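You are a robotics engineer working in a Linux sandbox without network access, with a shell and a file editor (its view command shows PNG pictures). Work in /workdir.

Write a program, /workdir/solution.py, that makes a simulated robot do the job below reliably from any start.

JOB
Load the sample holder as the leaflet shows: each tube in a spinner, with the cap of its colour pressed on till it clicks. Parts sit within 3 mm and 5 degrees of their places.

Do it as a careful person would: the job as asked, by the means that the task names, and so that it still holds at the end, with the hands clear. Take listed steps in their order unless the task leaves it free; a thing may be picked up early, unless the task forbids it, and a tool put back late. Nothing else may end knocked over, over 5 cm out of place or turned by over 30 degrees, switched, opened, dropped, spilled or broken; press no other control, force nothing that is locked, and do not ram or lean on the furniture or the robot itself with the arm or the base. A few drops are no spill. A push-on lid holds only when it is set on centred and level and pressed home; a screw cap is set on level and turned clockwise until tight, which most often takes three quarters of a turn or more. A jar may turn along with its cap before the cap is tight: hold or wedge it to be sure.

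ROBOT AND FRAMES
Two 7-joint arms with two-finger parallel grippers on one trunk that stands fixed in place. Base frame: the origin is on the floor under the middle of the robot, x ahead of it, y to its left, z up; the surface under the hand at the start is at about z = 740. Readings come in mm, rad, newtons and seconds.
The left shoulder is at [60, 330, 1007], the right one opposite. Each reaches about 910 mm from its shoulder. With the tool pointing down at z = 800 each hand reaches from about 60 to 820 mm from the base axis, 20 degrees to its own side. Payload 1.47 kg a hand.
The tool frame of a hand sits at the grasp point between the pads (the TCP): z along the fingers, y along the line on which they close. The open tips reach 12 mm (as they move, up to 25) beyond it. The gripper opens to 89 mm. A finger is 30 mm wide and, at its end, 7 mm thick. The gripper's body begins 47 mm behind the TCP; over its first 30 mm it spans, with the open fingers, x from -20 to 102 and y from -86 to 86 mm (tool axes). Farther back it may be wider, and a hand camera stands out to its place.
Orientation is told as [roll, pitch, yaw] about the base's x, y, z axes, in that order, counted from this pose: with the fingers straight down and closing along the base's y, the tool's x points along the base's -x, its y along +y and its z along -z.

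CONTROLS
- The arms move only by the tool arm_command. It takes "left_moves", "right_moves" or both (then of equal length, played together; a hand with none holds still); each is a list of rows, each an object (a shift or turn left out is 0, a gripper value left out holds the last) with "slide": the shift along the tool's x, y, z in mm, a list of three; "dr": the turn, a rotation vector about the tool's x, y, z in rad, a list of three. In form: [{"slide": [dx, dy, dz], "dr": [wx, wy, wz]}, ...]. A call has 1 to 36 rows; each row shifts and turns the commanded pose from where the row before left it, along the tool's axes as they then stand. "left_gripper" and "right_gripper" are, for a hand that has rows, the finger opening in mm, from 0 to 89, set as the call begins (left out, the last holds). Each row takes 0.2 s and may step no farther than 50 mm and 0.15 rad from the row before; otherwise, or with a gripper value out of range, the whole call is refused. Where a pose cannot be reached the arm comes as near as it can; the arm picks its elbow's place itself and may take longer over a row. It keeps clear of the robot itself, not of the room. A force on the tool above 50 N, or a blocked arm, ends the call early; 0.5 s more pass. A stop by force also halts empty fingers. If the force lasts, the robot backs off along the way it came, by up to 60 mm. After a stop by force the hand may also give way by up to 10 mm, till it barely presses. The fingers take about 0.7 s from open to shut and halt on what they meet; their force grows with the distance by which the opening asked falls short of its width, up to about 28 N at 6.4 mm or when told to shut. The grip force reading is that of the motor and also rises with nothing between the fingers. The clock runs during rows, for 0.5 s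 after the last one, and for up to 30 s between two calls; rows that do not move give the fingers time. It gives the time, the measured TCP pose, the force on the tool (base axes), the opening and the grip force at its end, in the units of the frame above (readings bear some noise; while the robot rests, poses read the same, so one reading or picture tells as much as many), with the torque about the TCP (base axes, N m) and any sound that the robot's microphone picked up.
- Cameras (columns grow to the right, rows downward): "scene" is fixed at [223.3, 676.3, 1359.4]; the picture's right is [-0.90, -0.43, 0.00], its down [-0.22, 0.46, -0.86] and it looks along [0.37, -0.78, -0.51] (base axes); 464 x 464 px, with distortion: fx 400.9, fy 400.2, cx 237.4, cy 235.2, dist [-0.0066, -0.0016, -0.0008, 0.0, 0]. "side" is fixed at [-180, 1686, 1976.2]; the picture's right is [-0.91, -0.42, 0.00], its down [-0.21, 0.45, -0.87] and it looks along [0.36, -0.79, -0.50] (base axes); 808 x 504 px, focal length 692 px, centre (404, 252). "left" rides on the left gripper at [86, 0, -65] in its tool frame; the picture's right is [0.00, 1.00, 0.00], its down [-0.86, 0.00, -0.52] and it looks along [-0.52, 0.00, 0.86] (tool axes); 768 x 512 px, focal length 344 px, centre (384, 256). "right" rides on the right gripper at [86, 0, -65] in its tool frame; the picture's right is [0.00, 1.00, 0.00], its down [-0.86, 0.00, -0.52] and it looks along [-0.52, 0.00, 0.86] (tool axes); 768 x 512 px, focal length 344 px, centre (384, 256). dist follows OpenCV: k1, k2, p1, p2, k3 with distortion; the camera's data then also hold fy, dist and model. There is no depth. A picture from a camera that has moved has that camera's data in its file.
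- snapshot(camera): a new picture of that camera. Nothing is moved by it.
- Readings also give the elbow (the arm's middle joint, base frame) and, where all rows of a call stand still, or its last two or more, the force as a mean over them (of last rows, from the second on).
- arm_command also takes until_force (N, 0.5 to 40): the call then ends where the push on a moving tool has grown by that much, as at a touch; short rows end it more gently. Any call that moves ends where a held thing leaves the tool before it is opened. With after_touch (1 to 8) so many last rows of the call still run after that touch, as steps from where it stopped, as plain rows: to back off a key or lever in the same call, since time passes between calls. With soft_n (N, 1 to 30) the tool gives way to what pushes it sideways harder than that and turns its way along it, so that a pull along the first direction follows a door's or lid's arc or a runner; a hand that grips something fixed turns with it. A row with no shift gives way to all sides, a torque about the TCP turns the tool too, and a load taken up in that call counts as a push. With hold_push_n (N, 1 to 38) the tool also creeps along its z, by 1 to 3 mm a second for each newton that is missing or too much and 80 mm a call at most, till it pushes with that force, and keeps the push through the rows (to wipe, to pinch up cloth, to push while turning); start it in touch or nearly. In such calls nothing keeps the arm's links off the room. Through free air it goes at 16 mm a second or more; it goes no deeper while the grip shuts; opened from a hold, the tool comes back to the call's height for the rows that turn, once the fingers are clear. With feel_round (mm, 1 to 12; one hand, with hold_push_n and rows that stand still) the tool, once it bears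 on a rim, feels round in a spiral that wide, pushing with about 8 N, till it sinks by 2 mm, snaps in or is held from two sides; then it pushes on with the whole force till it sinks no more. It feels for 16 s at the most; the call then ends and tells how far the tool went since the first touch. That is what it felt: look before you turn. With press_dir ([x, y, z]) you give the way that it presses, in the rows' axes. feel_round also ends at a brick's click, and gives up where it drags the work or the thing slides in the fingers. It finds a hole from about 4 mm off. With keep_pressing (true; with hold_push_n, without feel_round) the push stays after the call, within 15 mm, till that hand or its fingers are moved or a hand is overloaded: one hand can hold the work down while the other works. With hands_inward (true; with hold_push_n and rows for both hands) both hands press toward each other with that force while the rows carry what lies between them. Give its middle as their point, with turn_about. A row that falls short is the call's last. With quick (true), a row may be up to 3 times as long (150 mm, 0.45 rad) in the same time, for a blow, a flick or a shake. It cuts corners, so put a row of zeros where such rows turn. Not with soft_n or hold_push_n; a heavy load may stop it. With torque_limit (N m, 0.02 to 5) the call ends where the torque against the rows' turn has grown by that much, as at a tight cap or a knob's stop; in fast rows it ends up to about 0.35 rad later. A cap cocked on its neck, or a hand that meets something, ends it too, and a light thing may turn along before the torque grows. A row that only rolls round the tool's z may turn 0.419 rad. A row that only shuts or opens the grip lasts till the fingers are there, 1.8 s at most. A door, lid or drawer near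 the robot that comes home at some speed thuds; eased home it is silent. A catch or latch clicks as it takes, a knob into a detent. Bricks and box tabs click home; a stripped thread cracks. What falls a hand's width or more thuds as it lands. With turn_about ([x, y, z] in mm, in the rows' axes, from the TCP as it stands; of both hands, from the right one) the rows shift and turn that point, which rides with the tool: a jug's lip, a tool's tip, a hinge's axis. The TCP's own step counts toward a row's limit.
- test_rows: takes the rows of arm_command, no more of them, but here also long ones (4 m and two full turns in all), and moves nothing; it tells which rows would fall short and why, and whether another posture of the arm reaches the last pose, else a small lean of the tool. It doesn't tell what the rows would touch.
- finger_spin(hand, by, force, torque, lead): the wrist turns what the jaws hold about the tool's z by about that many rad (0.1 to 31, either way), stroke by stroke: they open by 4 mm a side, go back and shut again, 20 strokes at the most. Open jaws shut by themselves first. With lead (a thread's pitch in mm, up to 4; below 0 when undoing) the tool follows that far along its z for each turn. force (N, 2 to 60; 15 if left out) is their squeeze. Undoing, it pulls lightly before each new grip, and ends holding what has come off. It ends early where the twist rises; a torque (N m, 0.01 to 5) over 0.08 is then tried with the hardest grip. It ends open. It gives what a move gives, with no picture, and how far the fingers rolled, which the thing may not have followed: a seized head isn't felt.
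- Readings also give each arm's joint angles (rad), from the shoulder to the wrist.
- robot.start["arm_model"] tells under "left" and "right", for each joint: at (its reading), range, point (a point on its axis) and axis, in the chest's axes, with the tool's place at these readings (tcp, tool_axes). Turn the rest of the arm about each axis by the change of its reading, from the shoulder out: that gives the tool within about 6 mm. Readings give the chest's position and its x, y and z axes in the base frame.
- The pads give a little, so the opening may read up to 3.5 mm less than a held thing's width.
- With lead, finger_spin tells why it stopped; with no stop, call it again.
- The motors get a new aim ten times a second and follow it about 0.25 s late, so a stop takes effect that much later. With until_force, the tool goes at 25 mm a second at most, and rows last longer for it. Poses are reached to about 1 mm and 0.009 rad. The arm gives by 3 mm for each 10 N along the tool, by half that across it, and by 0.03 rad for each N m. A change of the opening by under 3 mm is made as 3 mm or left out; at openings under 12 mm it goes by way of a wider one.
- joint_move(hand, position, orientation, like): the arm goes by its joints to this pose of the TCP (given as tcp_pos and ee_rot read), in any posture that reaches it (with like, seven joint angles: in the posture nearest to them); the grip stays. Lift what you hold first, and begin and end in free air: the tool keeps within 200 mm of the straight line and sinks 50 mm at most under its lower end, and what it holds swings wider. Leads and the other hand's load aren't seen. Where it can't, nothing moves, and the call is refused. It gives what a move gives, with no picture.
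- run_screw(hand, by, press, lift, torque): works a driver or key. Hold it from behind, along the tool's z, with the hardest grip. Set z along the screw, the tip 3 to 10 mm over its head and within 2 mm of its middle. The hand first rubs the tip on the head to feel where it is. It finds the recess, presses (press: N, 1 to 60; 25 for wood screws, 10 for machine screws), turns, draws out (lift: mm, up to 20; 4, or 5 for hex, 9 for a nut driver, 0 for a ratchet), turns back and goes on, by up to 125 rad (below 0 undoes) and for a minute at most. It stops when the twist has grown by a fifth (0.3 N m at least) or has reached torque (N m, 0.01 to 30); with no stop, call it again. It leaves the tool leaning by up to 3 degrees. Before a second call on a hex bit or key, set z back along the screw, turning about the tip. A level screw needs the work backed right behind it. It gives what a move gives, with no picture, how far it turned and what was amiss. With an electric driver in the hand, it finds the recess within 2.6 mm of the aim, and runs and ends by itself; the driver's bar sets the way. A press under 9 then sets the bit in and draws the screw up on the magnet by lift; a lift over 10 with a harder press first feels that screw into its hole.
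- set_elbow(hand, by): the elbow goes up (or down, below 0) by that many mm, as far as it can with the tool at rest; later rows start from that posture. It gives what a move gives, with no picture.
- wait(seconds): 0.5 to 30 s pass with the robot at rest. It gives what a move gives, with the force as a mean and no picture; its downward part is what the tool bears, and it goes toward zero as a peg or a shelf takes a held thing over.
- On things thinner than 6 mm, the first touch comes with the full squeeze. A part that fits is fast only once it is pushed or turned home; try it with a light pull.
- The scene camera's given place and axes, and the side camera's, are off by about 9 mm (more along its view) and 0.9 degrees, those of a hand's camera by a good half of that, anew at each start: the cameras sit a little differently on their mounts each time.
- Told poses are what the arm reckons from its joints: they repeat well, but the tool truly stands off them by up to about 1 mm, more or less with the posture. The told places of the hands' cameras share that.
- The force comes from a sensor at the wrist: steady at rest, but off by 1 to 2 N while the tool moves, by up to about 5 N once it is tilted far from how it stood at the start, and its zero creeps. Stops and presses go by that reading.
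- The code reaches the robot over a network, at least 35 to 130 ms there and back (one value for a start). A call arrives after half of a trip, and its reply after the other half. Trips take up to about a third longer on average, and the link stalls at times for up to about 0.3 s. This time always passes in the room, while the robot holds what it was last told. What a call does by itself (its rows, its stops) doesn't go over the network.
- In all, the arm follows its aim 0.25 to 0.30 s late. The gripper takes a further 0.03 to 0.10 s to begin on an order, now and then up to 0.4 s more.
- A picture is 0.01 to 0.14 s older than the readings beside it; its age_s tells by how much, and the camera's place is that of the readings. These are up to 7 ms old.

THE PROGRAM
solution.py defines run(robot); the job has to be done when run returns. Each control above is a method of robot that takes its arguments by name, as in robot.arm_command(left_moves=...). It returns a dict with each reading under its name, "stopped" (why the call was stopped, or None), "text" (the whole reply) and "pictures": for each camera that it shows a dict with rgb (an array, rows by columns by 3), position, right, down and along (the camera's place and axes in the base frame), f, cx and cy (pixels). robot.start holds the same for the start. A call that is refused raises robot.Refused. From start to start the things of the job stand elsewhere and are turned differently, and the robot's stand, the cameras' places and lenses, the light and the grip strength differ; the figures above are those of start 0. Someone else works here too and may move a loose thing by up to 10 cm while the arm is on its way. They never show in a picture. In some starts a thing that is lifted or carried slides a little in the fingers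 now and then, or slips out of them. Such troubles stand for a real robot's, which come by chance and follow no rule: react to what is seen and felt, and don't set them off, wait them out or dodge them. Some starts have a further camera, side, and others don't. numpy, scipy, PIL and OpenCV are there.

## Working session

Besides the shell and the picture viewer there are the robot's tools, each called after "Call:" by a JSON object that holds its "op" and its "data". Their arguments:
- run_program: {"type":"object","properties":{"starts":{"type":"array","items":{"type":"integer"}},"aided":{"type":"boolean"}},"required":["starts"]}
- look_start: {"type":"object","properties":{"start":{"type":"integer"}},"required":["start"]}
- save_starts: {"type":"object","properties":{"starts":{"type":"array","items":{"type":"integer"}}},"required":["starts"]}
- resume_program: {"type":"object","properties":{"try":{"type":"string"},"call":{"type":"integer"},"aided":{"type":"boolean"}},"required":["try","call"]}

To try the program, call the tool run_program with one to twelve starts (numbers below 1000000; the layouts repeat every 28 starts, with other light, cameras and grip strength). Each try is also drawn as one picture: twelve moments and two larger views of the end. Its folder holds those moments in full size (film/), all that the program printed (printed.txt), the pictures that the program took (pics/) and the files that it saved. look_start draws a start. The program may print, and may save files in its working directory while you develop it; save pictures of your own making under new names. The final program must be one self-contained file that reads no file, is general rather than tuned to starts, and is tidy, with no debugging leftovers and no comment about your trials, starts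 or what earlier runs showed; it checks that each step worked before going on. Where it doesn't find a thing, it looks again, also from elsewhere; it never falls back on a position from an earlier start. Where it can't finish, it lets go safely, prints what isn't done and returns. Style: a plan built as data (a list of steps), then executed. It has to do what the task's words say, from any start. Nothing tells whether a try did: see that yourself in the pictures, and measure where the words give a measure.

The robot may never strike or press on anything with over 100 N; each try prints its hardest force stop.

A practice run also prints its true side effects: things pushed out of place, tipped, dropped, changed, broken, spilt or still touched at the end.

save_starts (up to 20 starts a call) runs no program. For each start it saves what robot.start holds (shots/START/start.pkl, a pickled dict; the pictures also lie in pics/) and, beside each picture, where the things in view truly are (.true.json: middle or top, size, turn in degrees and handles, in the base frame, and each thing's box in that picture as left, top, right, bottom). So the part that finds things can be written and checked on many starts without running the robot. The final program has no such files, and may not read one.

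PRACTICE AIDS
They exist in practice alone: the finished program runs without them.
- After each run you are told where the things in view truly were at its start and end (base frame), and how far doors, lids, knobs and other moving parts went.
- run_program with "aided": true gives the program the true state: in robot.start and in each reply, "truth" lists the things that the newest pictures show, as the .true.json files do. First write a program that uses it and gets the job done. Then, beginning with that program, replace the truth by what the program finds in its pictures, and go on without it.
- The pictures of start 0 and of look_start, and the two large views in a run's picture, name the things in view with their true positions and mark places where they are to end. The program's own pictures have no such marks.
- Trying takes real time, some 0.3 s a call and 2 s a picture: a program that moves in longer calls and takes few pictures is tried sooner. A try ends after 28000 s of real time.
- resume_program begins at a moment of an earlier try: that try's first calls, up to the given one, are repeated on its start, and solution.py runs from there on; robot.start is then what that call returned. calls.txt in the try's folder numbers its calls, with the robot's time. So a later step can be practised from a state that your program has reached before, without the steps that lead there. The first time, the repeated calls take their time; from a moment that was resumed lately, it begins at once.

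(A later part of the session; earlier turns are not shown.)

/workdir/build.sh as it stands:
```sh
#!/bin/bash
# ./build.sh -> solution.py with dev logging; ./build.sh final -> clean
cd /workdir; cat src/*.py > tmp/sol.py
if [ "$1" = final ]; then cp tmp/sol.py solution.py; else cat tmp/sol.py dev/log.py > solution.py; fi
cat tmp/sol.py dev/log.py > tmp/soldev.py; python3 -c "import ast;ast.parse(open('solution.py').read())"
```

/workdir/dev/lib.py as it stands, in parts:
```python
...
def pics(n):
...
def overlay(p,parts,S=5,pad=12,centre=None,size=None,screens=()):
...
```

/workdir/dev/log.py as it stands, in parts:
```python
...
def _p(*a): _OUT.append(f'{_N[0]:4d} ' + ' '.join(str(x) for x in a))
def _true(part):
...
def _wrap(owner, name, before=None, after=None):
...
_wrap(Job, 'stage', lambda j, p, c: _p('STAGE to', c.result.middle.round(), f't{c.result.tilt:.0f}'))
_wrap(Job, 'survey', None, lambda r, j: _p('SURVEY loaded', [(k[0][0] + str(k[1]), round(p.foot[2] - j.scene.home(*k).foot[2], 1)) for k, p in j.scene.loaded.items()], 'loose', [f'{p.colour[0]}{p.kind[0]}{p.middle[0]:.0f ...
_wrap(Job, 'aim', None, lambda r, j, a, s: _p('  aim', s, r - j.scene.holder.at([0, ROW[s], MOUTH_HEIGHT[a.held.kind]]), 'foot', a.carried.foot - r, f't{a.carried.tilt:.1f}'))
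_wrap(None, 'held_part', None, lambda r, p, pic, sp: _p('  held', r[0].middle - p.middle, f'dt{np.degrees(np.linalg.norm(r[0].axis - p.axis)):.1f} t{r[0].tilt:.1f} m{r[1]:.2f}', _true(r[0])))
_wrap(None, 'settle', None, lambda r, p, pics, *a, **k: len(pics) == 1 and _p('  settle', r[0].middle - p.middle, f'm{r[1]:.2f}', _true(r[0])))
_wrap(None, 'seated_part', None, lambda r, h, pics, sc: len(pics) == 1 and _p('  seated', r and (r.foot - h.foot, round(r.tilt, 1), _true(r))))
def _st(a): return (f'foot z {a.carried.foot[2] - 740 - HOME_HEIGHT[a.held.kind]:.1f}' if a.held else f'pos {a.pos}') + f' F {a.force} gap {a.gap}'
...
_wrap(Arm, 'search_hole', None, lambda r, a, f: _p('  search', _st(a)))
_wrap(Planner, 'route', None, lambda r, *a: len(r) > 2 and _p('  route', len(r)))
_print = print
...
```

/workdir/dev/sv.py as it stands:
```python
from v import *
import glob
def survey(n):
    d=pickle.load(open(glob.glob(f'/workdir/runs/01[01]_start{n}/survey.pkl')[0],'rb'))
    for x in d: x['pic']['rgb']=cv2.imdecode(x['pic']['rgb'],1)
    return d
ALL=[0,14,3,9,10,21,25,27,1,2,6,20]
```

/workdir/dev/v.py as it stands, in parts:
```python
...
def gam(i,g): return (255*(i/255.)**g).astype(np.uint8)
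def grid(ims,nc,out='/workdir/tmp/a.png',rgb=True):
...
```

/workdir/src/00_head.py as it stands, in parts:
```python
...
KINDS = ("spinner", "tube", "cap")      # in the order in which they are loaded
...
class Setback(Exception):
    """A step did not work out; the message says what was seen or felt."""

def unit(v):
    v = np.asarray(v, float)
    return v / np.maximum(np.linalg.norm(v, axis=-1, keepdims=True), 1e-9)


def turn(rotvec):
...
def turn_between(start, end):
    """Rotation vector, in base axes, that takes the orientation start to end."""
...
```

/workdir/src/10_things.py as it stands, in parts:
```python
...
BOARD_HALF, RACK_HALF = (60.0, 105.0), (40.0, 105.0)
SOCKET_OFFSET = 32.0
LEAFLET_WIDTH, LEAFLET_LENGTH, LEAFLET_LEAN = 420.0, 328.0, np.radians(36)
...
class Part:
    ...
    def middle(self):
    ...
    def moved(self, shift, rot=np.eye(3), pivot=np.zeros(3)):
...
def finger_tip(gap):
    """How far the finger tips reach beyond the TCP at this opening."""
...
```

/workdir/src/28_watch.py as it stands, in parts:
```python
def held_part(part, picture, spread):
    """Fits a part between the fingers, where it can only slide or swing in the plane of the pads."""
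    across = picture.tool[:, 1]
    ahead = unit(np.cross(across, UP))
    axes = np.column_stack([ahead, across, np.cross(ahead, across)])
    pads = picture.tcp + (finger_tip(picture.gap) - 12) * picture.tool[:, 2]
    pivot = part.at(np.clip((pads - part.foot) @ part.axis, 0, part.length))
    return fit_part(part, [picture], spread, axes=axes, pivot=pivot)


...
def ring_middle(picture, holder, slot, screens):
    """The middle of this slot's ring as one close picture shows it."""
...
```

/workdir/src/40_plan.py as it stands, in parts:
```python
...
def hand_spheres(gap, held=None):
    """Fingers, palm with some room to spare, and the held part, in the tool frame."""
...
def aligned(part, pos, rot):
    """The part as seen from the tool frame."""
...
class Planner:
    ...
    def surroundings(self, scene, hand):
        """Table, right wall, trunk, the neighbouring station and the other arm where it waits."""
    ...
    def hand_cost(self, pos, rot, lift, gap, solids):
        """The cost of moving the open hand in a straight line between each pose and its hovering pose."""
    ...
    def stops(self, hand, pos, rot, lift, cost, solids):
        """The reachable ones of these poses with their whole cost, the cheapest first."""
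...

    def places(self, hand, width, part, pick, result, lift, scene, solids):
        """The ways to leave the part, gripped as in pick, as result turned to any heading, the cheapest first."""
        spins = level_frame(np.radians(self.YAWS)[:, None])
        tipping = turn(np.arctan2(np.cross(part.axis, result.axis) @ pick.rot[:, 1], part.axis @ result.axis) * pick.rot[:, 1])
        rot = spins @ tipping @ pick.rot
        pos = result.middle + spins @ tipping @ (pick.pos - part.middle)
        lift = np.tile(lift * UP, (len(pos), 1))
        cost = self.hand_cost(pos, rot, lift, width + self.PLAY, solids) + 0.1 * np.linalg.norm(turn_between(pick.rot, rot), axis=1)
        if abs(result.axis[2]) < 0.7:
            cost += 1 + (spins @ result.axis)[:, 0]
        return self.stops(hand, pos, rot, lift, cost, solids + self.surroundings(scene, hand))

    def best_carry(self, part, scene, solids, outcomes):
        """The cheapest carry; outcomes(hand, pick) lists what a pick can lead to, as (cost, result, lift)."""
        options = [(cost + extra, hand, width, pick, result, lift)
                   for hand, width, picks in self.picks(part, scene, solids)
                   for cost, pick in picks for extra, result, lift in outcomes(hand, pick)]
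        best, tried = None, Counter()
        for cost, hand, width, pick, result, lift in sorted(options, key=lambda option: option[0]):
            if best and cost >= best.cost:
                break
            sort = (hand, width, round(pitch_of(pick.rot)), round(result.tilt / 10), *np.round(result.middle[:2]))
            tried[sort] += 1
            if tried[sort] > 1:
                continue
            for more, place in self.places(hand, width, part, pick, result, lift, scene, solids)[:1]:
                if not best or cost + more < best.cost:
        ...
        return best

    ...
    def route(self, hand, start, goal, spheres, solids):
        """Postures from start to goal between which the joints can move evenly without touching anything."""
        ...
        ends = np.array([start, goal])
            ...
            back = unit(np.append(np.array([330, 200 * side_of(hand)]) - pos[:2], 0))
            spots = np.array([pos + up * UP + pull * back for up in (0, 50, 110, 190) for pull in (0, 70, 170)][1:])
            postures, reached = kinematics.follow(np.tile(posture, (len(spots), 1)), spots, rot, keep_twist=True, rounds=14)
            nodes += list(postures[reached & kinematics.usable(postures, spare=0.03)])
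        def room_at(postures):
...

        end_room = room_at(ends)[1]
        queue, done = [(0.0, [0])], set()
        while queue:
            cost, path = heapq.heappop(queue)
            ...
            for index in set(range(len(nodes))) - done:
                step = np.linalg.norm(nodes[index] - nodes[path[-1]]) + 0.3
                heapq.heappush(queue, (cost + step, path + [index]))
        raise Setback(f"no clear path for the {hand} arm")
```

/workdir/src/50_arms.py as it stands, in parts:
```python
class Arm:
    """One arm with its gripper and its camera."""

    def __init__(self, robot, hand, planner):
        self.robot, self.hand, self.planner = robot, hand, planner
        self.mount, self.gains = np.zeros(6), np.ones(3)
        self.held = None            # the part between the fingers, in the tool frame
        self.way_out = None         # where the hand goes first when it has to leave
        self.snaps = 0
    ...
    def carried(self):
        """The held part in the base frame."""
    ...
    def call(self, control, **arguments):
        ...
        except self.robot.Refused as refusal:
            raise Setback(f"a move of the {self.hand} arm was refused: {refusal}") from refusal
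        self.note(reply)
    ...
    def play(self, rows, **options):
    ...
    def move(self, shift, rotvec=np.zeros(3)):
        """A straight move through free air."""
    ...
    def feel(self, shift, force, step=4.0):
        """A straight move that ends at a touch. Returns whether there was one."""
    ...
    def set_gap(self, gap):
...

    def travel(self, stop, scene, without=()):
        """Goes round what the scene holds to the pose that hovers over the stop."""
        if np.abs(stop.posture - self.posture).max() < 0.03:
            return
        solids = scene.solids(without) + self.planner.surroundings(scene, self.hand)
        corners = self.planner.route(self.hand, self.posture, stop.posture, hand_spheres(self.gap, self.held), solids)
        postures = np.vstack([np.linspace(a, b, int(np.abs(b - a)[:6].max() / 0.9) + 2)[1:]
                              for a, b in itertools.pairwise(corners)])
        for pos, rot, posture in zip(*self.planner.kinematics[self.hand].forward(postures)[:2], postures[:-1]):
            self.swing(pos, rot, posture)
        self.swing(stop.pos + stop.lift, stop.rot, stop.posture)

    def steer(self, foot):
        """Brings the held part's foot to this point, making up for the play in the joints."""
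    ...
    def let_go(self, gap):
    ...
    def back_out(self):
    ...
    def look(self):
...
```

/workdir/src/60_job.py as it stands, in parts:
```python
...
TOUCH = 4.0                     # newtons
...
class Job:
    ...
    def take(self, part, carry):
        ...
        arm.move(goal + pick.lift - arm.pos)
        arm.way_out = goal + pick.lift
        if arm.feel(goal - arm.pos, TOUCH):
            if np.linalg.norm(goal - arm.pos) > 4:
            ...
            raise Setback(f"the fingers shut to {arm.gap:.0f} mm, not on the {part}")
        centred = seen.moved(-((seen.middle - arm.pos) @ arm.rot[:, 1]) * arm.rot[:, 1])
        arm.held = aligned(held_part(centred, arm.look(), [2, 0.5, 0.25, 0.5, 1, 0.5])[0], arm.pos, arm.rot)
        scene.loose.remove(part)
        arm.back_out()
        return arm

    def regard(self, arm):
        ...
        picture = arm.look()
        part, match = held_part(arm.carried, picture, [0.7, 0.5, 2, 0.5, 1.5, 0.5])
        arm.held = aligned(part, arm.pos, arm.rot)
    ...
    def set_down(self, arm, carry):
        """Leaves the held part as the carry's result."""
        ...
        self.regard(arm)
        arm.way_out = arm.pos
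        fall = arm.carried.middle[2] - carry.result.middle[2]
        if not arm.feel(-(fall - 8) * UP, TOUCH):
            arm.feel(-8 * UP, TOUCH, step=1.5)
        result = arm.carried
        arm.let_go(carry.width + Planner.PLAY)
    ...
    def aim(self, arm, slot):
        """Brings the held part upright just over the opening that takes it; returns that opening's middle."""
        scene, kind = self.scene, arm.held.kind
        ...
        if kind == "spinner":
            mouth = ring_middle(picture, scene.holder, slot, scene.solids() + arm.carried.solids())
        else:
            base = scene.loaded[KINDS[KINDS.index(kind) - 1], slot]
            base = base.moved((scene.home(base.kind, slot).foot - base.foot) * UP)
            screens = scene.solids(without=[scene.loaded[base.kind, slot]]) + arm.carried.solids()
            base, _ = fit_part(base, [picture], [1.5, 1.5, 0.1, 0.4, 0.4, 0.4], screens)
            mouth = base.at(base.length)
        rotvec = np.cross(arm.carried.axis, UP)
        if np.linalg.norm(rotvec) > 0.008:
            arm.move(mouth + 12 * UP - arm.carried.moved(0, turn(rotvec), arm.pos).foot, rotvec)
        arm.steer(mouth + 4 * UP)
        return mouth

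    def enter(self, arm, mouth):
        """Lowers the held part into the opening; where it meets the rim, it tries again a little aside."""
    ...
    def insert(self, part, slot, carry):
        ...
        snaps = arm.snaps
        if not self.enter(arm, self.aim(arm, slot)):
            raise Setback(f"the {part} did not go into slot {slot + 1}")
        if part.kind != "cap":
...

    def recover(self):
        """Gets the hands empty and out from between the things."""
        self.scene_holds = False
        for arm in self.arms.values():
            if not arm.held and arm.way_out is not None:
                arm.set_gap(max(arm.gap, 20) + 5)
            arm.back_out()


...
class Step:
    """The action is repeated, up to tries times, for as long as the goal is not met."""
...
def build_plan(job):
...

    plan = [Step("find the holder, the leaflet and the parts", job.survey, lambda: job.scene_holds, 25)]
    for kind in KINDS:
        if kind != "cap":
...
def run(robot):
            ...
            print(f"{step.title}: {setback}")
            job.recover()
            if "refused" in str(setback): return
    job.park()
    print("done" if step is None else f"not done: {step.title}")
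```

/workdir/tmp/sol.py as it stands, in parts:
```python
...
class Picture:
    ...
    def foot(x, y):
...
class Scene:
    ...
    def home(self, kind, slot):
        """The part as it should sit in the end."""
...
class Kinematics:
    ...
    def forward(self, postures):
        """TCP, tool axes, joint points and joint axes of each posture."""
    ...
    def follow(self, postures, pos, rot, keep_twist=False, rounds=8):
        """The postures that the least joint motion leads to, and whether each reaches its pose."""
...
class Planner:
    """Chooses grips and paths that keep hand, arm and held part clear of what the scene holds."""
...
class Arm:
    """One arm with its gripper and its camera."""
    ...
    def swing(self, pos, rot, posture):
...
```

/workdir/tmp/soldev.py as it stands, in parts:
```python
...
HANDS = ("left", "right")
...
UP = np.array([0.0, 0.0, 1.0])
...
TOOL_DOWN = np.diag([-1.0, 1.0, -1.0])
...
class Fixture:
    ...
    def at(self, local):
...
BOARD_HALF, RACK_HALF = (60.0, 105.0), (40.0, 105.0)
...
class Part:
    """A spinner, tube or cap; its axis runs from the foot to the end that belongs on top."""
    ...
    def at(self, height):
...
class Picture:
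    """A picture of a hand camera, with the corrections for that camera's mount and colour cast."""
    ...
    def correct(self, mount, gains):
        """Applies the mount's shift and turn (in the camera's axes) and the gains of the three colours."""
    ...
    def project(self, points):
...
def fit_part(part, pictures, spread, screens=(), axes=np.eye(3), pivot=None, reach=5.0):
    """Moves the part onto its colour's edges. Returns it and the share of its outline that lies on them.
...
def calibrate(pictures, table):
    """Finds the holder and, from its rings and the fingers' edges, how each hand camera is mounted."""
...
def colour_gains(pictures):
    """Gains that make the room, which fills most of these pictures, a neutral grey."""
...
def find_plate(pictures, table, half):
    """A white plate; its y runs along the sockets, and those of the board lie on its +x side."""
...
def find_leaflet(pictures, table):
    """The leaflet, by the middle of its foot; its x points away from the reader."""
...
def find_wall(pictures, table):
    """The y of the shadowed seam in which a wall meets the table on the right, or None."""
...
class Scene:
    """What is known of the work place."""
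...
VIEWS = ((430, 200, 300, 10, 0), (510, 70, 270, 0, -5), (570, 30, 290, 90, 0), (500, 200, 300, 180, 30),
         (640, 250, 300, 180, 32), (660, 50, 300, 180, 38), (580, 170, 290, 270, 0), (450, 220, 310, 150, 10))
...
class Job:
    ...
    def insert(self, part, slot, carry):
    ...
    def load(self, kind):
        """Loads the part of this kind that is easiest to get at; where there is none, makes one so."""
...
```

```bash
cd /workdir && cat > dev/rp.py <<'E'
"replay a recorded run: from rp import *; rec=load('013_start1'); pic(rec,46)"
import sys,glob,pickle; sys.path.insert(0,'/workdir/tmp'); sys.path.insert(0,'/workdir/dev')
import soldev as S
from soldev import *
from lib import overlay,grid,gam
print=S._print
class End(BaseException): pass
class Replay:
    class Refused(Exception): pass
    def __init__(s,name,upto=10**9):
        s.start,s.log=pickle.load(open(f'/workdir/runs/{name}/rec.pkl','rb')); s.i=0; s.upto=upto
    def __getattr__(s,name):
        def f(**a):
            if s.i>=min(len(s.log),s.upto): raise End()
            n,b,r=s.log[s.i]; s.i+=1
            if n!=name: print('DIVERGED',s.i,n,name); raise End()
            if isinstance(r,str): raise s.Refused(r)
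            r=dict(r); r['pictures']={k:dict(v,rgb=cv2.imdecode(v['rgb'],1)) for k,v in r['pictures'].items()}
            return r
        return f
def pictures(name):
    "all pictures of a run, calibrated: {call: Picture}, with .truth; and the scene of the first survey"
    import os
    f=f'/workdir/runs/{name}/pics.pkl'
    start,log=pickle.load(open(f'/workdir/runs/{name}/rec.pkl','rb')); last=start; P={}
    for i,(n,a,r) in enumerate(log,1):
        if isinstance(r,str): continue
        if n!='snapshot': last=r; continue
        h=a['camera']; v=r['pictures'][h]
        p=Picture(dict(v,rgb=cv2.imdecode(v['rgb'],1)),h,np.array(last[h+'_tcp_pos']),Rotation.from_euler('xyz',last[h+'_ee_rot']).as_matrix()@TOOL_DOWN,last[h+'_finger_gap'])
        p.truth=r.get('truth'); P[i]=p
    first=list(P.values())[:2*len(VIEWS)]
    m,H=calibrate(first,740); H.origin[2]=740
    for h in HANDS:
        g=colour_gains([p for p in first if p.hand==h])
        for p in P.values():
            if p.hand==h:p.correct(m[h],g)
    sc=Scene(740.,H,find_leaflet(first,740),find_plate(first,740,BOARD_HALF),find_plate(first,740,RACK_HALF),find_wall(first,740) or -480,('red','yellow','blue','green'))
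    return P,sc
def crop(p,c,r,S=3):
    u=p.project(np.array(c,float)).astype(int); lo=np.maximum(u-r,0); hi=np.minimum(u+r,[767,511])
    return cv2.resize(gam(p.rgb[lo[1]:hi[1],lo[0]:hi[0]].astype(np.uint8),.7),None,fx=S,fy=S,interpolation=cv2.INTER_CUBIC)
E
cat dev/v.py | head -40; cat > dev/u1.py <<'E'
from rp import *
P,sc=pictures('013_start1')
ims=[]
for c,xy in ((46,(561.5,-159.6)),(70,(599.5,-288.2)),(93,(624,104.9))):
    p=P[c]; part=Part('spinner','tan',np.array([*xy,740.]),UP)
    part,m=fit_part(part,[p],[3,3,.05,.05,.05,.05]); print(part.foot,m,(part.at(40)-p.tcp)@p.tool)
    ims.append(overlay(p,[part],S=4))
grid(ims,3)
E
cd dev && python3 u1.py
```

```text
import cv2,numpy as np,pickle
def ld(run,n): return pickle.load(open(f'/workdir/runs/{run}/{n}.pkl','rb'))
def gam(i,g): return (255*(i/255.)**g).astype(np.uint8)
def grid(ims,nc,out='/workdir/tmp/a.png',rgb=True):
    h=max(i.shape[0] for i in ims); w=max(i.shape[1] for i in ims)
    ims=[cv2.copyMakeBorder(np.ascontiguousarray(i),0,h-i.shape[0],0,w-i.shape[1],cv2.BORDER_CONSTANT) for i in ims]
    while len(ims)%nc: ims.append(np.zeros_like(ims[0]))
    g=np.vstack([np.hstack(ims[i:i+nc]) for i in range(0,len(ims),nc)])
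    cv2.imwrite(out,g[:,:,::-1] if rgb else g)
def proj(pic,P):
    d=np.asarray(P,float)-pic['position']
    z=d@pic['along']
    return np.stack([pic['cx']+pic['f']*(d@pic['right'])/z,pic['cy']+pic['f']*(d@pic['down'])/z],-1)
def ray(pic,uv):
    uv=np.asarray(uv,float)
    return (uv[...,:1]-pic['cx'])/pic['f']*pic['right']+(uv[...,1:]-pic['cy'])/pic['f']*pic['down']+pic['along']
def ortho(pic,o,ex,ey,w,h,s):
    u,v=np.meshgrid(np.arange(int(w*s))/s,np.arange(int(h*s))/s)
    P=np.array(o,float)+u[...,None]*np.array(ex,float)+v[...,None]*np.array(ey,float)
    m=proj(pic,P).astype(np.float32)
    return cv2.remap(pic['rgb'],m[...,0],m[...,1],cv2.INTER_CUBIC)
[ 560.86 -158.21  739.99] 0.7236250716303633 [ 2.94 -0.2  18.17]
[ 600.   -287.73  739.99] 0.7662273821459094 [ 3.33 -0.61 19.21]
[623.36 105.96 739.99] 0.71052152350605 [ 2.97  1.01 19.2 ]
```

View /workdir/tmp/a.png

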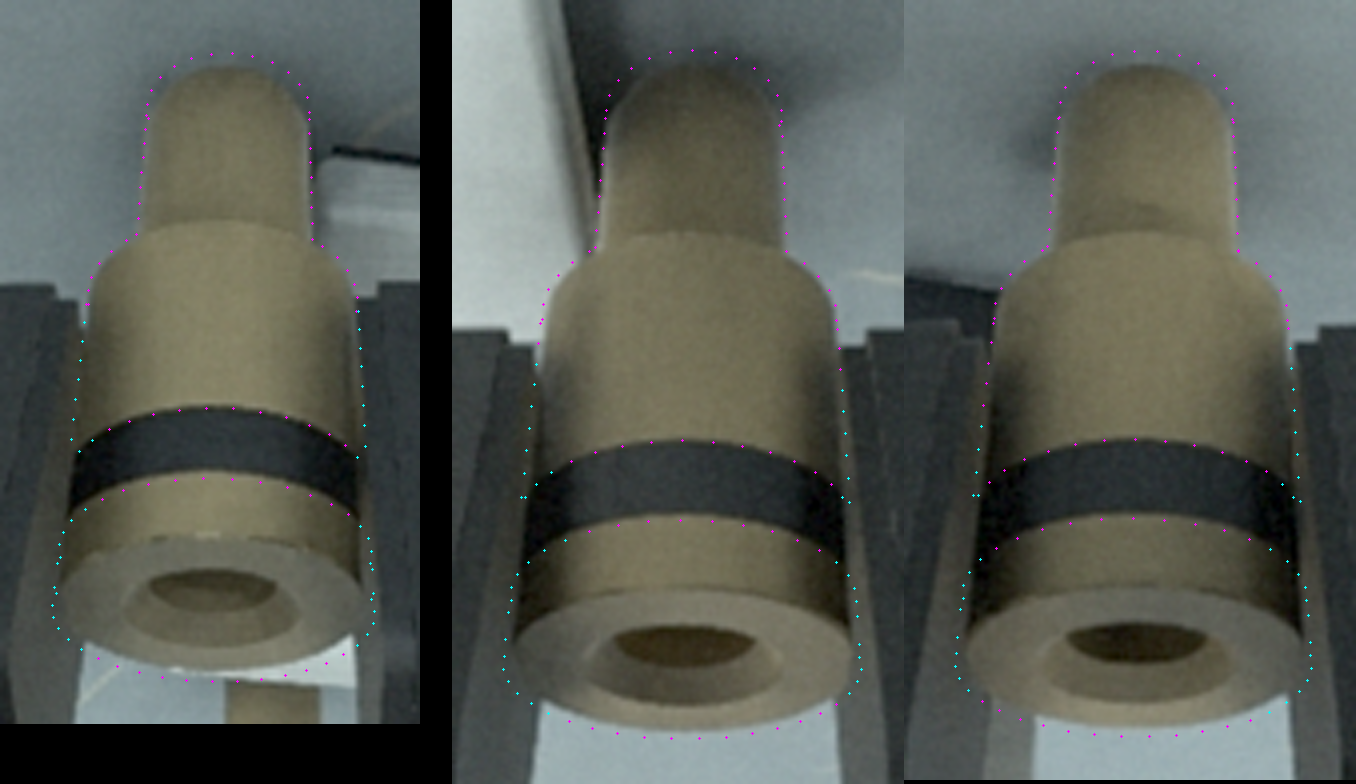

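```bash
cd /workdir && tail -3 runs/013_start1/calls.txt; tail -2 runs/013_start1/log.txt | head -1; cat tmp/sol.py - > solution.py <<'E'

def run(robot):
    np.set_printoptions(precision=2, suppress=True, linewidth=200)
    pl=Planner(robot.start); a=Arm(robot,'left',pl); k=pl.kinematics['left']
    q0=a.posture.copy(); print(a.pos,q0,a.gap)
    goal=np.array([631.43,4.15,1162.8]); R=Rotation.from_euler('xyz',[0,-0.43838,-0.2618]).as_matrix()@TOOL_DOWN
    q1=k.follow(q0,goal,R,keep_twist=True,rounds=20)[0][0]; print(q1)
    for f in (1,.8,.6,.4,.2,.1):
        q=q0+f*(q1-q0); p,r,_,_=k.forward(q)
        try: a.swing(p[0],r[0],q); print(f,'ok',p[0],a.posture-q); break
        except Setback as e: print(f,p[0],e)
    for f in (1,.8,.6):
        q=q0+f*(q1-q0); p,r,_,_=k.forward(q)
        try: a.swing(p[0],r[0],q); print(f,'ok',p[0],a.posture-q); break
        except Setback as e: print(f,p[0],e)
E
```

```text
204 428.2 s arm_command
205 428.2 s snapshot
206 429.4 s arm_command
 206    REFUSED joint_move {'hand': 'left', 'position': [631.4264573044668, 4.145992778117673, 1162.8251921468225], 'orientation': [2.7755575615628914e-17, -0.43838003508138623, -0.26179938779914935], 'like': [0.30702928995077716, 0.3619107183184269, 0.35, 1.18154512562543, -0.28564611916201765, 1.2101056037215185, -2.7473798069609336]}
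```

Call:
{"op": "resume_program", "data": {"try": "013_start1", "call": 206}}

```text
start 1: the program ran to its end; ended at 433 s after 2 calls; force stops 0; side effects: nmr blue is still touched; picture: runs/014_start1/film.png
truly, at the start (base frame, mm): spinner middle [782.0, -319.0, 767.0], turned 171.0 degrees; spinner middle [625.0, 104.0, 767.0], turned -125.0 degrees; spinner middle [600.0, -289.0, 767.0], turned -136.0 degrees; spinner middle [562.0, -160.0, 767.0], turned -31.0 degrees; red sample tube middle [655.0, 206.0, 841.0], turned -107.0 degrees; yellow sample tube middle [556.0, 236.0, 841.0], turned -107.0 degrees; blue sample tube middle [705.0, 191.0, 841.0], turned -107.0 degrees; green sample tube middle [605.0, 221.0, 841.0], turned -107.0 degrees; red cap middle [509.0, -176.0, 747.0], turned 18.0 degrees; yellow cap middle [536.0, -328.0, 747.0], turned 122.0 degrees; blue cap middle [600.0, -67.0, 747.0], turned -165.0 degrees; green cap middle [618.0, -218.0, 759.0], turned -56.0 degrees; tube holder middle [630.0, 213.0, 766.0], turned -107.0 degrees; spinner board middle [680.0, -213.0, 757.0], turned -87.0 degrees
truly, at the end (base frame, mm): spinner middle [695.0, -88.0, 816.0], turned 180.0 degrees; spinner middle [695.0, -35.0, 816.0], turned -138.0 degrees; spinner middle [695.0, 16.0, 816.0], turned 103.0 degrees; spinner middle [695.0, 69.0, 816.0], turned -15.0 degrees; red sample tube middle [695.0, 69.0, 841.0], turned -123.0 degrees; yellow sample tube middle [695.0, 16.0, 841.0], turned 43.0 degrees; blue sample tube middle [635.0, 3.0, 1067.0], turned -92.0 degrees; green sample tube middle [695.0, -88.0, 841.0], turned -107.0 degrees; red cap middle [509.0, -176.0, 747.0], turned 18.0 degrees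; yellow cap middle [536.0, -328.0, 747.0], turned 122.0 degrees; blue cap middle [600.0, -67.0, 747.0], turned -165.0 degrees; green cap middle [618.0, -218.0, 759.0], turned -56.0 degrees; leaflet middle [920.0, -84.0, 873.0], turned -91.0 degrees
[700.3 192.4 994.7] [ 0.23  0.33 -0.07  1.68  0.24  0.73  2.64] 9.7
[ 0.61  0.35 -0.07  1.19 -0.11  1.19  3.45]
1 ok [ 631.43    4.15 1162.8 ] [ 0.74  0.35 -1.33 -0.04  0.84  0.15 -0.38]
1 ok [ 631.43    4.15 1162.8 ] [ 0.74  0.35 -1.32 -0.03  0.84  0.15 -0.39]
```

```bash
cd /workdir && python3 - <<'E'
def sub(p,a,b):
    p='/workdir/src/'+p; s=open(p).read(); assert s.count(a)==1,(p,a,s.count(a)); open(p,'w').write(s.replace(a,b))
sub('40_plan.py','''        cost = self.hand_cost(pos, rot, lift, width + self.PLAY, solids) + 0.1 * np.linalg.norm(turn_between(pick.rot, rot), axis=1)
''','''        cost = self.hand_cost(pos, rot, lift, width + self.PLAY, solids)
''')
sub('40_plan.py','''        return self.stops(hand, pos, rot, lift, cost, solids + self.surroundings(scene, hand))
''','''        stops = self.stops(hand, pos, rot, lift, cost, solids + self.surroundings(scene, hand))
        return [(cost + 0.2 * np.linalg.norm(stop.posture - pick.posture), stop) for cost, stop in stops]
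''')
sub('40_plan.py','turned to any heading, the cheapest first."""','turned to any heading, with their cost."""')
sub('40_plan.py','lift, scene, solids)[:1]:','lift, scene, solids):')
sub('40_plan.py','''            if tried[sort] > 1:''','''            if tried[sort] > 2:''')
sub('40_plan.py','''            spots = np.array([pos + up * UP + pull * back for up in (0, 50, 110, 190) for pull in (0, 70, 170)][1:])
''','''            spots = np.array([pos + up * UP + pull * back for up in (0, 30, 70, 120, 190) for pull in (0, 70, 170)][1:])
''')
sub('40_plan.py','''        end_room = room_at(ends)[1]
''','''        end_room = room_at(ends)[1]
        excess = np.maximum(0, kinematics.forward(nodes)[0][:, 2] - tcp[:, 2].max())
''')
sub('40_plan.py','''nodes[path[-1]]) + 0.3
''','''nodes[path[-1]]) + 0.15 + excess[index] / 300
''')
sub('50_arms.py','''    def travel(self, stop, scene, without=()):
        """Goes round what the scene holds to the pose that hovers over the stop."""
        if np.abs(stop.posture - self.posture).max() < 0.03:
            return
        solids = scene.solids(without) + self.planner.surroundings(scene, self.hand)
        corners = self.planner.route(self.hand, self.posture, stop.posture, hand_spheres(self.gap, self.held), solids)
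        postures = np.vstack([np.linspace(a, b, int(np.abs(b - a)[:6].max() / 0.9) + 2)[1:]
                              for a, b in itertools.pairwise(corners)])
        for pos, rot, posture in zip(*self.planner.kinematics[self.hand].forward(postures)[:2], postures[:-1]):
            self.swing(pos, rot, posture)
        self.swing(stop.pos + stop.lift, stop.rot, stop.posture)
''','''    def trace(self, posture):
        """Takes the tool by rows along the path on which the joints would move evenly to the posture."""
        pos, rot, _, _ = self.planner.kinematics[self.hand].forward(np.linspace(self.posture, posture, 30))
        rows = [{"slide": (shift @ axes).tolist(), "dr": (rotvec @ axes).tolist()}
                for shift, rotvec, axes in zip(np.diff(pos, axis=0), turn_between(rot[:-1], rot[1:]), rot)]
        if stopped := self.play(rows):
            raise Setback(stopped)

    def travel(self, stop, scene):
        """Goes round what the scene holds to the pose that hovers over the stop."""
        if np.abs(stop.posture - self.posture).max() < 0.03:
            return
        solids = scene.solids() + self.planner.surroundings(scene, self.hand)
        corners = self.planner.route(self.hand, self.posture, stop.posture, hand_spheres(self.gap, self.held), solids)
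        postures = np.vstack([np.linspace(a, b, int(np.abs((b - a) / self.STRIDE).max()) + 2)[1:]
                              for a, b in itertools.pairwise(corners)])
        positions, rots, _, _ = self.planner.kinematics[self.hand].forward(postures)
        positions[-1], rots[-1] = stop.pos + stop.lift, stop.rot
        for pos, rot, posture in zip(positions, rots, postures):
            try:
                self.swing(pos, rot, posture)
            except Refusal:
                self.trace(posture)
                self.move(pos - self.pos, turn_between(self.rot, rot))
''')
sub('50_arms.py','''raise Setback(f"a move of''','''raise Refusal(f"a move of''')
sub('50_arms.py','''its camera."""

''','''its camera."""

    STRIDE = np.array([0.9, 0.9, 0.9, 0.9, 0.9, 0.9, 2.0])      # the most that one joint move turns each joint

''')
sub('00_head.py','''def unit(v):''','''class Refusal(Setback):
    """The robot would not make a move, and nothing has moved."""


def unit(v):''')
sub('28_watch.py','''def held_part(part, picture, spread):
    """Fits a part between the fingers, where it can only slide or swing in the plane of the pads."""
    across = picture.tool[:, 1]
    ahead = unit(np.cross(across, UP))
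    axes = np.column_stack([ahead, across, np.cross(ahead, across)])
    pads = picture.tcp + (finger_tip(picture.gap) - 12) * picture.tool[:, 2]
    pivot = part.at(np.clip((pads - part.foot) @ part.axis, 0, part.length))
    return fit_part(part, [picture], spread, axes=axes, pivot=pivot)
''','''def pad_frame(part, picture):
    """Axes ahead, across the jaws and up, and the point at which the pads hold the part."""
    across = picture.tool[:, 1]
    ahead = unit(np.cross(across, UP))
    pads = picture.tcp + (finger_tip(picture.gap) - 12) * picture.tool[:, 2]
    return (np.column_stack([ahead, across, np.cross(ahead, across)]),
            part.at(np.clip((pads - part.foot) @ part.axis, 0, part.length)))


def gripped_part(part, picture, screens):
    """Fits a part that has just been gripped and still rests where it was."""
    axes, pivot = pad_frame(part, picture)
    centring = -((pivot - picture.tcp) @ axes[:, 1]) * axes[:, 1]
    swivel = 0.2 if abs(part.axis[2]) > 0.7 else 3
    return fit_part(part.moved(centring), [picture], [2, 0.5, 0.2, 0.3, 0.2, swivel], screens, axes, pivot + centring, reach=3)


def held_part(part, picture):
    """Fits a carried part, which may have slid or swung in the plane of the pads."""
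    axes, pivot = pad_frame(part, picture)
    firm, match = fit_part(part, [picture], [0.3, 0.5, 0.3, 0.3, 0.2, 0.2], (), axes, pivot, reach=3)
    guesses = [part.moved(-slide * UP, turn(np.radians(swing) * axes[:, 1]), pivot)
               for slide in (0, 4, 8, 13) for swing in (0, -3, 3, -7, 7, -13, 13)]
    slid = max((fit_part(guess, [picture], [1, 0.5, 3, 0.3, 2, 0.3], (), axes, pivot) for guess in guesses),
               key=lambda fit: fit[1])
    return slid if slid[1] > match + 0.1 else (firm, match)
''')
sub('60_job.py','''        centred = seen.moved(-((seen.middle - arm.pos) @ arm.rot[:, 1]) * arm.rot[:, 1])
        arm.held = aligned(held_part(centred, arm.look(), [2, 0.5, 0.25, 0.5, 1, 0.5])[0], arm.pos, arm.rot)
        scene.loose.remove(part)
''','''        scene.loose.remove(part)
        seen, _ = gripped_part(seen, arm.look(), scene.solids())
        arm.held, arm.origin = aligned(seen, arm.pos, arm.rot), replace(carry, place=pick, result=seen)
''')
sub('60_job.py','held_part(arm.carried, picture, [0.7, 0.5, 2, 0.5, 1.5, 0.5])','held_part(arm.carried, picture)')
sub('50_arms.py','''        self.way_out = None ''','''        self.origin = None          # the carry that would put it back
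        self.way_out = None ''')
sub('60_job.py','''        arm.way_out = arm.pos
        fall = arm.carried.middle[2] - carry.result.middle[2]
        if not arm.feel(-(fall - 8) * UP, TOUCH):
            arm.feel(-8 * UP, TOUCH, step=1.5)
''','''        arm.way_out, goal = arm.pos, carry.result
        if goal.kind == "tube" and goal.tilt < 20:
            self.present(arm, goal.at(SOCKET_DEPTH))
            if not self.enter(arm, goal.at(SOCKET_DEPTH)):
                raise Setback(f"the {goal} did not go back into its socket")
        way = goal.middle - arm.carried.middle
        if not arm.feel(way - 8 * unit(way), TOUCH):
            arm.feel(8 * unit(way), TOUCH, step=1.5)
''')
sub('10_things.py','SOCKET_OFFSET = 32.0','SOCKET_OFFSET, SOCKET_DEPTH = 32.0, 40.0        # on the board, and in the rack')
sub('60_job.py','''        """Brings the held part upright just over the opening that takes it; returns that opening's middle."""''','''        """The middle of the opening that takes the held part in this slot, as the hand's camera sees it."""''')
sub('60_job.py','''            mouth = ring_middle(picture, scene.holder, slot, scene.solids() + arm.carried.solids())
        else:
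            base = scene.loaded[KINDS[KINDS.index(kind) - 1], slot]
            base = base.moved((scene.home(base.kind, slot).foot - base.foot) * UP)
            screens = scene.solids(without=[scene.loaded[base.kind, slot]]) + arm.carried.solids()
            base, _ = fit_part(base, [picture], [1.5, 1.5, 0.1, 0.4, 0.4, 0.4], screens)
            mouth = base.at(base.length)
''','''            return ring_middle(picture, scene.holder, slot, scene.solids() + arm.carried.solids())
        below = KINDS[KINDS.index(kind) - 1]
        screens = scene.solids(without=[scene.loaded[below, slot]]) + arm.carried.solids()
        base, _ = fit_part(scene.home(below, slot), [picture], [1.5, 1.5, 0.1, 0.4, 0.4, 0.4], screens, reach=3)
        return base.at(base.length)

    @staticmethod
    def present(arm, mouth):
        """Brings the held part upright to just over the opening."""
''')
sub('60_job.py','''        arm.steer(mouth + 4 * UP)
        return mouth

    def enter(self, arm, mouth):''','''        arm.steer(mouth + 4 * UP)

    @staticmethod
    def enter(arm, mouth):''')
sub('60_job.py','''        if not self.enter(arm, self.aim(arm, slot)):
''','''        mouth = self.aim(arm, slot)
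        self.present(arm, mouth)
        if not self.enter(arm, mouth):
''')
sub('60_job.py','''    def recover(self):
        """Gets the hands empty and out from between the things."""
        self.scene_holds = False
        for arm in self.arms.values():
            if not arm.held and arm.way_out is not None:
                arm.set_gap(max(arm.gap, 20) + 5)
            arm.back_out()
''','''    def hands_are_free(self):
        return all(not arm.held and arm.way_out is None for arm in self.arms.values())

    def free_hands(self):
        """Backs out from between the things and puts back what is held, or else down where it is."""
        for arm in self.arms.values():
            if not arm.held and arm.way_out is not None:
                arm.set_gap(arm.origin.width + Planner.PLAY)
            arm.back_out()
            if arm.held and arm.origin.result:
                origin, arm.origin = arm.origin, replace(arm.origin, result=None)
                self.set_down(arm, origin)
            elif arm.held:
                arm.way_out = arm.pos
                while arm.pos[2] > self.scene.table and not arm.feel(-100 * UP, TOUCH):
                    pass
                arm.let_go(arm.origin.width + Planner.PLAY)
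''')
sub('60_job.py','''        arm.way_out = goal + pick.lift
''','''        arm.way_out, arm.origin = goal + pick.lift, carry
''')
sub('60_job.py','''    plan = [Step("find the holder, the leaflet and the parts", job.survey, lambda: job.scene_holds, 25)]
''','''    plan = [Step("free the hands", job.free_hands, job.hands_are_free, 30),
            Step("find the holder, the leaflet and the parts", job.survey, lambda: job.scene_holds, 25)]
''')
sub('60_job.py','''            job.recover()
            if "refused" in str(setback): return
''','''            job.scene_holds = False
''')
s=open('/workdir/dev/log.py').read()
s=s.replace("""_wrap(None, 'held_part', None, lambda r, p, pic, sp:""","""_wrap(None, 'gripped_part', None, lambda r, p, pic, sp: _p('  grip', r[0].middle - p.middle, f't{r[0].tilt:.1f} m{r[1]:.2f}', _true(r[0])))
_wrap(None, 'held_part', None, lambda r, p, pic:""").replace(", 'foot', a.carried.foot - r, f't{a.carried.tilt:.1f}'))","))").replace("lambda r, *a: len(r) > 2 and _p('  route', len(r))","lambda r, *a: len(r) > 3 and _p('  route', len(r))")
s=s.replace("r and (r.foot - h.foot, round(r.tilt, 1), _true(r))","r and f'{r.foot - h.foot} t{r.tilt:.1f} {_true(r)}'").replace("round(p.foot[2] - j.scene.home(*k).foot[2], 1)) for","float(round(p.foot[2] - j.scene.home(*k).foot[2], 1))) for")
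open('/workdir/dev/log.py','w').write(s)
E
cat > dev/sub.py <<'E'
def sub(p,a,b):
    p='/workdir/src/'+p if not p.startswith('/') else p
    s=open(p).read(); assert s.count(a)==1,(p,a,s.count(a)); open(p,'w').write(s.replace(a,b))
E
./build.sh
```

```text
(no output)
```

Call:
{"op": "run_program", "data": {"starts": [1,2,6,4], "aided": true}}

```text
start 1: the program ran to its end; ended at 772 s after 453 calls; force stops 0; side effects: none; picture: runs/015_start1/film.png
truly, at the start (base frame, mm): spinner middle [782.0, -319.0, 767.0], turned 171.0 degrees; spinner middle [625.0, 104.0, 767.0], turned -125.0 degrees; spinner middle [600.0, -289.0, 767.0], turned -136.0 degrees; spinner middle [562.0, -160.0, 767.0], turned -31.0 degrees; red sample tube middle [655.0, 206.0, 841.0], turned -107.0 degrees; yellow sample tube middle [556.0, 236.0, 841.0], turned -107.0 degrees; blue sample tube middle [705.0, 191.0, 841.0], turned -107.0 degrees; green sample tube middle [605.0, 221.0, 841.0], turned -107.0 degrees; red cap middle [509.0, -176.0, 747.0], turned 18.0 degrees; yellow cap middle [536.0, -328.0, 747.0], turned 122.0 degrees; blue cap middle [600.0, -67.0, 747.0], turned -165.0 degrees; green cap middle [618.0, -218.0, 759.0], turned -56.0 degrees; tube holder middle [630.0, 213.0, 766.0], turned -107.0 degrees; spinner board middle [680.0, -213.0, 757.0], turned -87.0 degrees
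truly, at the end (base frame, mm): spinner middle [695.0, -88.0, 816.0], turned -156.0 degrees; spinner middle [695.0, -36.0, 816.0], turned -137.0 degrees; spinner middle [695.0, 17.0, 816.0], turned 30.0 degrees; spinner middle [695.0, 68.0, 817.0], turned 0.0 degrees; red sample tube middle [697.0, 68.0, 841.0], turned -117.0 degrees; yellow sample tube middle [695.0, 16.0, 841.0], turned -138.0 degrees; blue sample tube middle [695.0, -36.0, 841.0], turned -137.0 degrees; green sample tube middle [695.0, -88.0, 841.0], turned -121.0 degrees; red cap middle [702.0, 67.0, 926.0], turned 54.0 degrees; yellow cap middle [695.0, 16.0, 926.0], turned 2.0 degrees; blue cap middle [695.0, -36.0, 927.0], turned -119.0 degrees; green cap middle [695.0, -88.0, 926.0], turned -102.0 degrees; thumb nut middle [590.0, 460.0, 767.0], turned -90.0 degrees; thumb nut middle [590.0, 520.0, 767.0], turned -90.0 degrees
267 load cap 1 of 4: the red cap did not go into slot 1
453 done
calls 453 cpu 100

start 2: the program ran to its end; ended at 729 s after 437 calls; force stops 0; side effects: none; picture: runs/015_start2/film.png
truly, at the start (base frame, mm): spinner middle [582.0, -299.0, 767.0], turned -38.0 degrees; spinner middle [529.0, -97.0, 767.0], turned 81.0 degrees; spinner middle [506.0, 17.0, 767.0], turned 147.0 degrees; spinner middle [564.0, -52.0, 767.0], turned 1.0 degrees; red sample tube middle [642.0, 276.0, 841.0], turned -85.0 degrees; yellow sample tube middle [538.0, 267.0, 841.0], turned -85.0 degrees; blue sample tube middle [693.0, 281.0, 841.0], turned -85.0 degrees; green sample tube middle [590.0, 272.0, 841.0], turned -85.0 degrees; red cap middle [561.0, 81.0, 747.0], turned -106.0 degrees; yellow cap middle [737.0, -29.0, 747.0], turned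 144.0 degrees; blue cap middle [497.0, -272.0, 747.0], turned 23.0 degrees; green cap middle [666.0, -249.0, 759.0], turned -80.0 degrees; tube holder middle [616.0, 274.0, 766.0], turned -85.0 degrees; spinner board middle [633.0, -226.0, 757.0], turned -91.0 degrees
truly, at the end (base frame, mm): spinner middle [644.0, -38.0, 816.0], turned 60.0 degrees; spinner middle [645.0, 66.0, 816.0], turned 116.0 degrees; spinner middle [645.0, 118.0, 816.0], turned -150.0 degrees; spinner middle [645.0, 14.0, 816.0], turned 43.0 degrees; red sample tube middle [645.0, 117.0, 841.0], turned -100.0 degrees; yellow sample tube middle [645.0, 66.0, 841.0], turned 5.0 degrees; blue sample tube middle [645.0, 14.0, 841.0], turned -114.0 degrees; green sample tube middle [644.0, -38.0, 841.0], turned 154.0 degrees; red cap middle [645.0, 117.0, 926.0], turned -69.0 degrees; yellow cap middle [645.0, 66.0, 927.0], turned 141.0 degrees; blue cap middle [645.0, 14.0, 926.0], turned 169.0 degrees; green cap middle [645.0, -38.0, 927.0], turned -7.0 degrees; thumb nut middle [540.0, 510.0, 767.0], turned -90.0 degrees; thumb nut middle [540.0, 570.0, 767.0], turned -90.0 degrees; tube holder middle [616.0, 274.0, 766.0], turned -85.0 degrees
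2 find the holder, the leaflet and the parts: stopped (right hand): the arm was blocked (forearm on something outside); the commanded pose is now the measured one
4 find the holder, the leaflet and the parts: stopped (right hand): the arm was blocked; the commanded pose is now the measured one
197 load tube 4 of 4: no tube that the hands can reach is in view
236 load tube 4 of 4: no tube that the hands can reach is in view
398 load cap 4 of 4: the yellow cap is not seen in slot 2
437 done
calls 437 cpu 118

start 6: the program ran to its end; ended at 679 s after 388 calls; force stops 0; side effects: none; picture: runs/015_start6/film.png
truly, at the start (base frame, mm): spinner middle [551.0, -23.0, 767.0], turned -76.0 degrees; spinner middle [601.0, -298.0, 767.0], turned 124.0 degrees; spinner middle [752.0, 69.0, 767.0], turned -19.0 degrees; spinner middle [509.0, -282.0, 767.0], turned -63.0 degrees; red sample tube middle [594.0, 246.0, 841.0], turned -72.0 degrees; yellow sample tube middle [495.0, 214.0, 841.0], turned -72.0 degrees; blue sample tube middle [643.0, 262.0, 841.0], turned -72.0 degrees; green sample tube middle [544.0, 230.0, 841.0], turned -72.0 degrees; red cap middle [738.0, -248.0, 747.0], turned 168.0 degrees; yellow cap middle [697.0, -80.0, 747.0], turned -75.0 degrees; blue cap middle [452.0, -79.0, 747.0], turned 122.0 degrees; green cap middle [440.0, -210.0, 747.0], turned 92.0 degrees; spinner board middle [615.0, -180.0, 757.0], turned -90.0 degrees; tube holder middle [569.0, 238.0, 766.0], turned -72.0 degrees
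truly, at the end (base frame, mm): spinner middle [645.0, 66.0, 816.0], turned 0.0 degrees; spinner middle [645.0, 14.0, 816.0], turned -119.0 degrees; spinner middle [646.0, -38.0, 816.0], turned -30.0 degrees; spinner middle [645.0, 119.0, 817.0], turned -180.0 degrees; red sample tube middle [646.0, 119.0, 841.0], turned -178.0 degrees; yellow sample tube middle [645.0, 66.0, 841.0], turned 33.0 degrees; blue sample tube middle [645.0, 14.0, 841.0], turned -88.0 degrees; green sample tube middle [645.0, -37.0, 841.0], turned -101.0 degrees; red cap middle [648.0, 120.0, 927.0], turned -147.0 degrees; yellow cap middle [645.0, 66.0, 926.0], turned -119.0 degrees; blue cap middle [646.0, 14.0, 927.0], turned 17.0 degrees; green cap middle [646.0, -38.0, 927.0], turned 152.0 degrees; thumb nut middle [540.0, 510.0, 767.0], turned -90.0 degrees; tube holder middle [569.0, 238.0, 766.0], turned -72.0 degrees; thumb nut middle [540.0, 570.0, 767.0], turned -90.0 degrees
2 find the holder, the leaflet and the parts: stopped (right hand): the arm was blocked (forearm on something outside); the commanded pose is now the measured one
4 find the holder, the leaflet and the parts: stopped (right hand): the arm was blocked (forearm on something outside); the commanded pose is now the measured one
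6 find the holder, the leaflet and the parts: stopped (right hand): the arm was blocked (forearm on something outside); the commanded pose is now the measured one
8 find the holder, the leaflet and the parts: stopped (right hand): the arm was blocked (forearm on something outside); the commanded pose is now the measured one
10 find the holder, the leaflet and the parts: stopped (right hand): the arm was blocked (forearm on something outside); the commanded pose is now the measured one
388 done
calls 388 cpu 91

start 4: the program ran to its end; ended at 788 s after 472 calls; force stops 0; side effects: none; picture: runs/015_start4/film.png
truly, at the start (base frame, mm): spinner middle [488.0, -148.0, 767.0], turned -107.0 degrees; spinner middle [706.0, 103.0, 767.0], turned -22.0 degrees; spinner middle [698.0, 159.0, 767.0], turned 164.0 degrees; spinner middle [730.0, -17.0, 767.0], turned -82.0 degrees; red sample tube middle [643.0, 270.0, 841.0], turned -123.0 degrees; yellow sample tube middle [556.0, 327.0, 841.0], turned -123.0 degrees; blue sample tube middle [687.0, 241.0, 841.0], turned -123.0 degrees; green sample tube middle [600.0, 298.0, 841.0], turned -123.0 degrees; red cap middle [561.0, -22.0, 747.0], turned -53.0 degrees; yellow cap middle [713.0, 41.0, 747.0], turned -20.0 degrees; blue cap middle [525.0, 23.0, 747.0], turned -60.0 degrees; green cap middle [490.0, 0.0, 747.0], turned -49.0 degrees; spinner board middle [615.0, -180.0, 757.0], turned -90.0 degrees; thumb nut middle [540.0, 570.0, 767.0], turned -90.0 degrees; thumb nut middle [540.0, 510.0, 767.0], turned -90.0 degrees; thumb nut middle [605.0, 570.0, 767.0], turned -90.0 degrees
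truly, at the end (base frame, mm): spinner middle [645.0, 118.0, 816.0], turned -90.0 degrees; spinner middle [645.0, 14.0, 816.0], turned -30.0 degrees; spinner middle [646.0, 66.0, 816.0], turned 151.0 degrees; spinner middle [645.0, -38.0, 816.0], turned -57.0 degrees; red sample tube middle [645.0, 118.0, 841.0], turned -144.0 degrees; yellow sample tube middle [646.0, 66.0, 841.0], turned -58.0 degrees; blue sample tube middle [645.0, 13.0, 841.0], turned -138.0 degrees; green sample tube middle [645.0, -38.0, 841.0], turned 130.0 degrees; red cap middle [645.0, 119.0, 927.0], turned -38.0 degrees; yellow cap middle [647.0, 66.0, 927.0], turned -1.0 degrees; blue cap middle [646.0, 13.0, 927.0], turned -135.0 degrees; green cap middle [645.0, -38.0, 926.0], turned 27.0 degrees; thumb nut middle [540.0, 510.0, 767.0], turned -90.0 degrees; thumb nut middle [540.0, 570.0, 767.0], turned -90.0 degrees; tube holder middle [621.0, 284.0, 766.0], turned -123.0 degrees
2 find the holder, the leaflet and the parts: stopped (right hand): the arm was blocked (forearm on something outside); the commanded pose is now the measured one
289 load cap 1 of 4: the yellow cap did not go into slot 2
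434 load cap 4 of 4: the red cap is not seen in slot 1
472 done
calls 472 cpu 113
```

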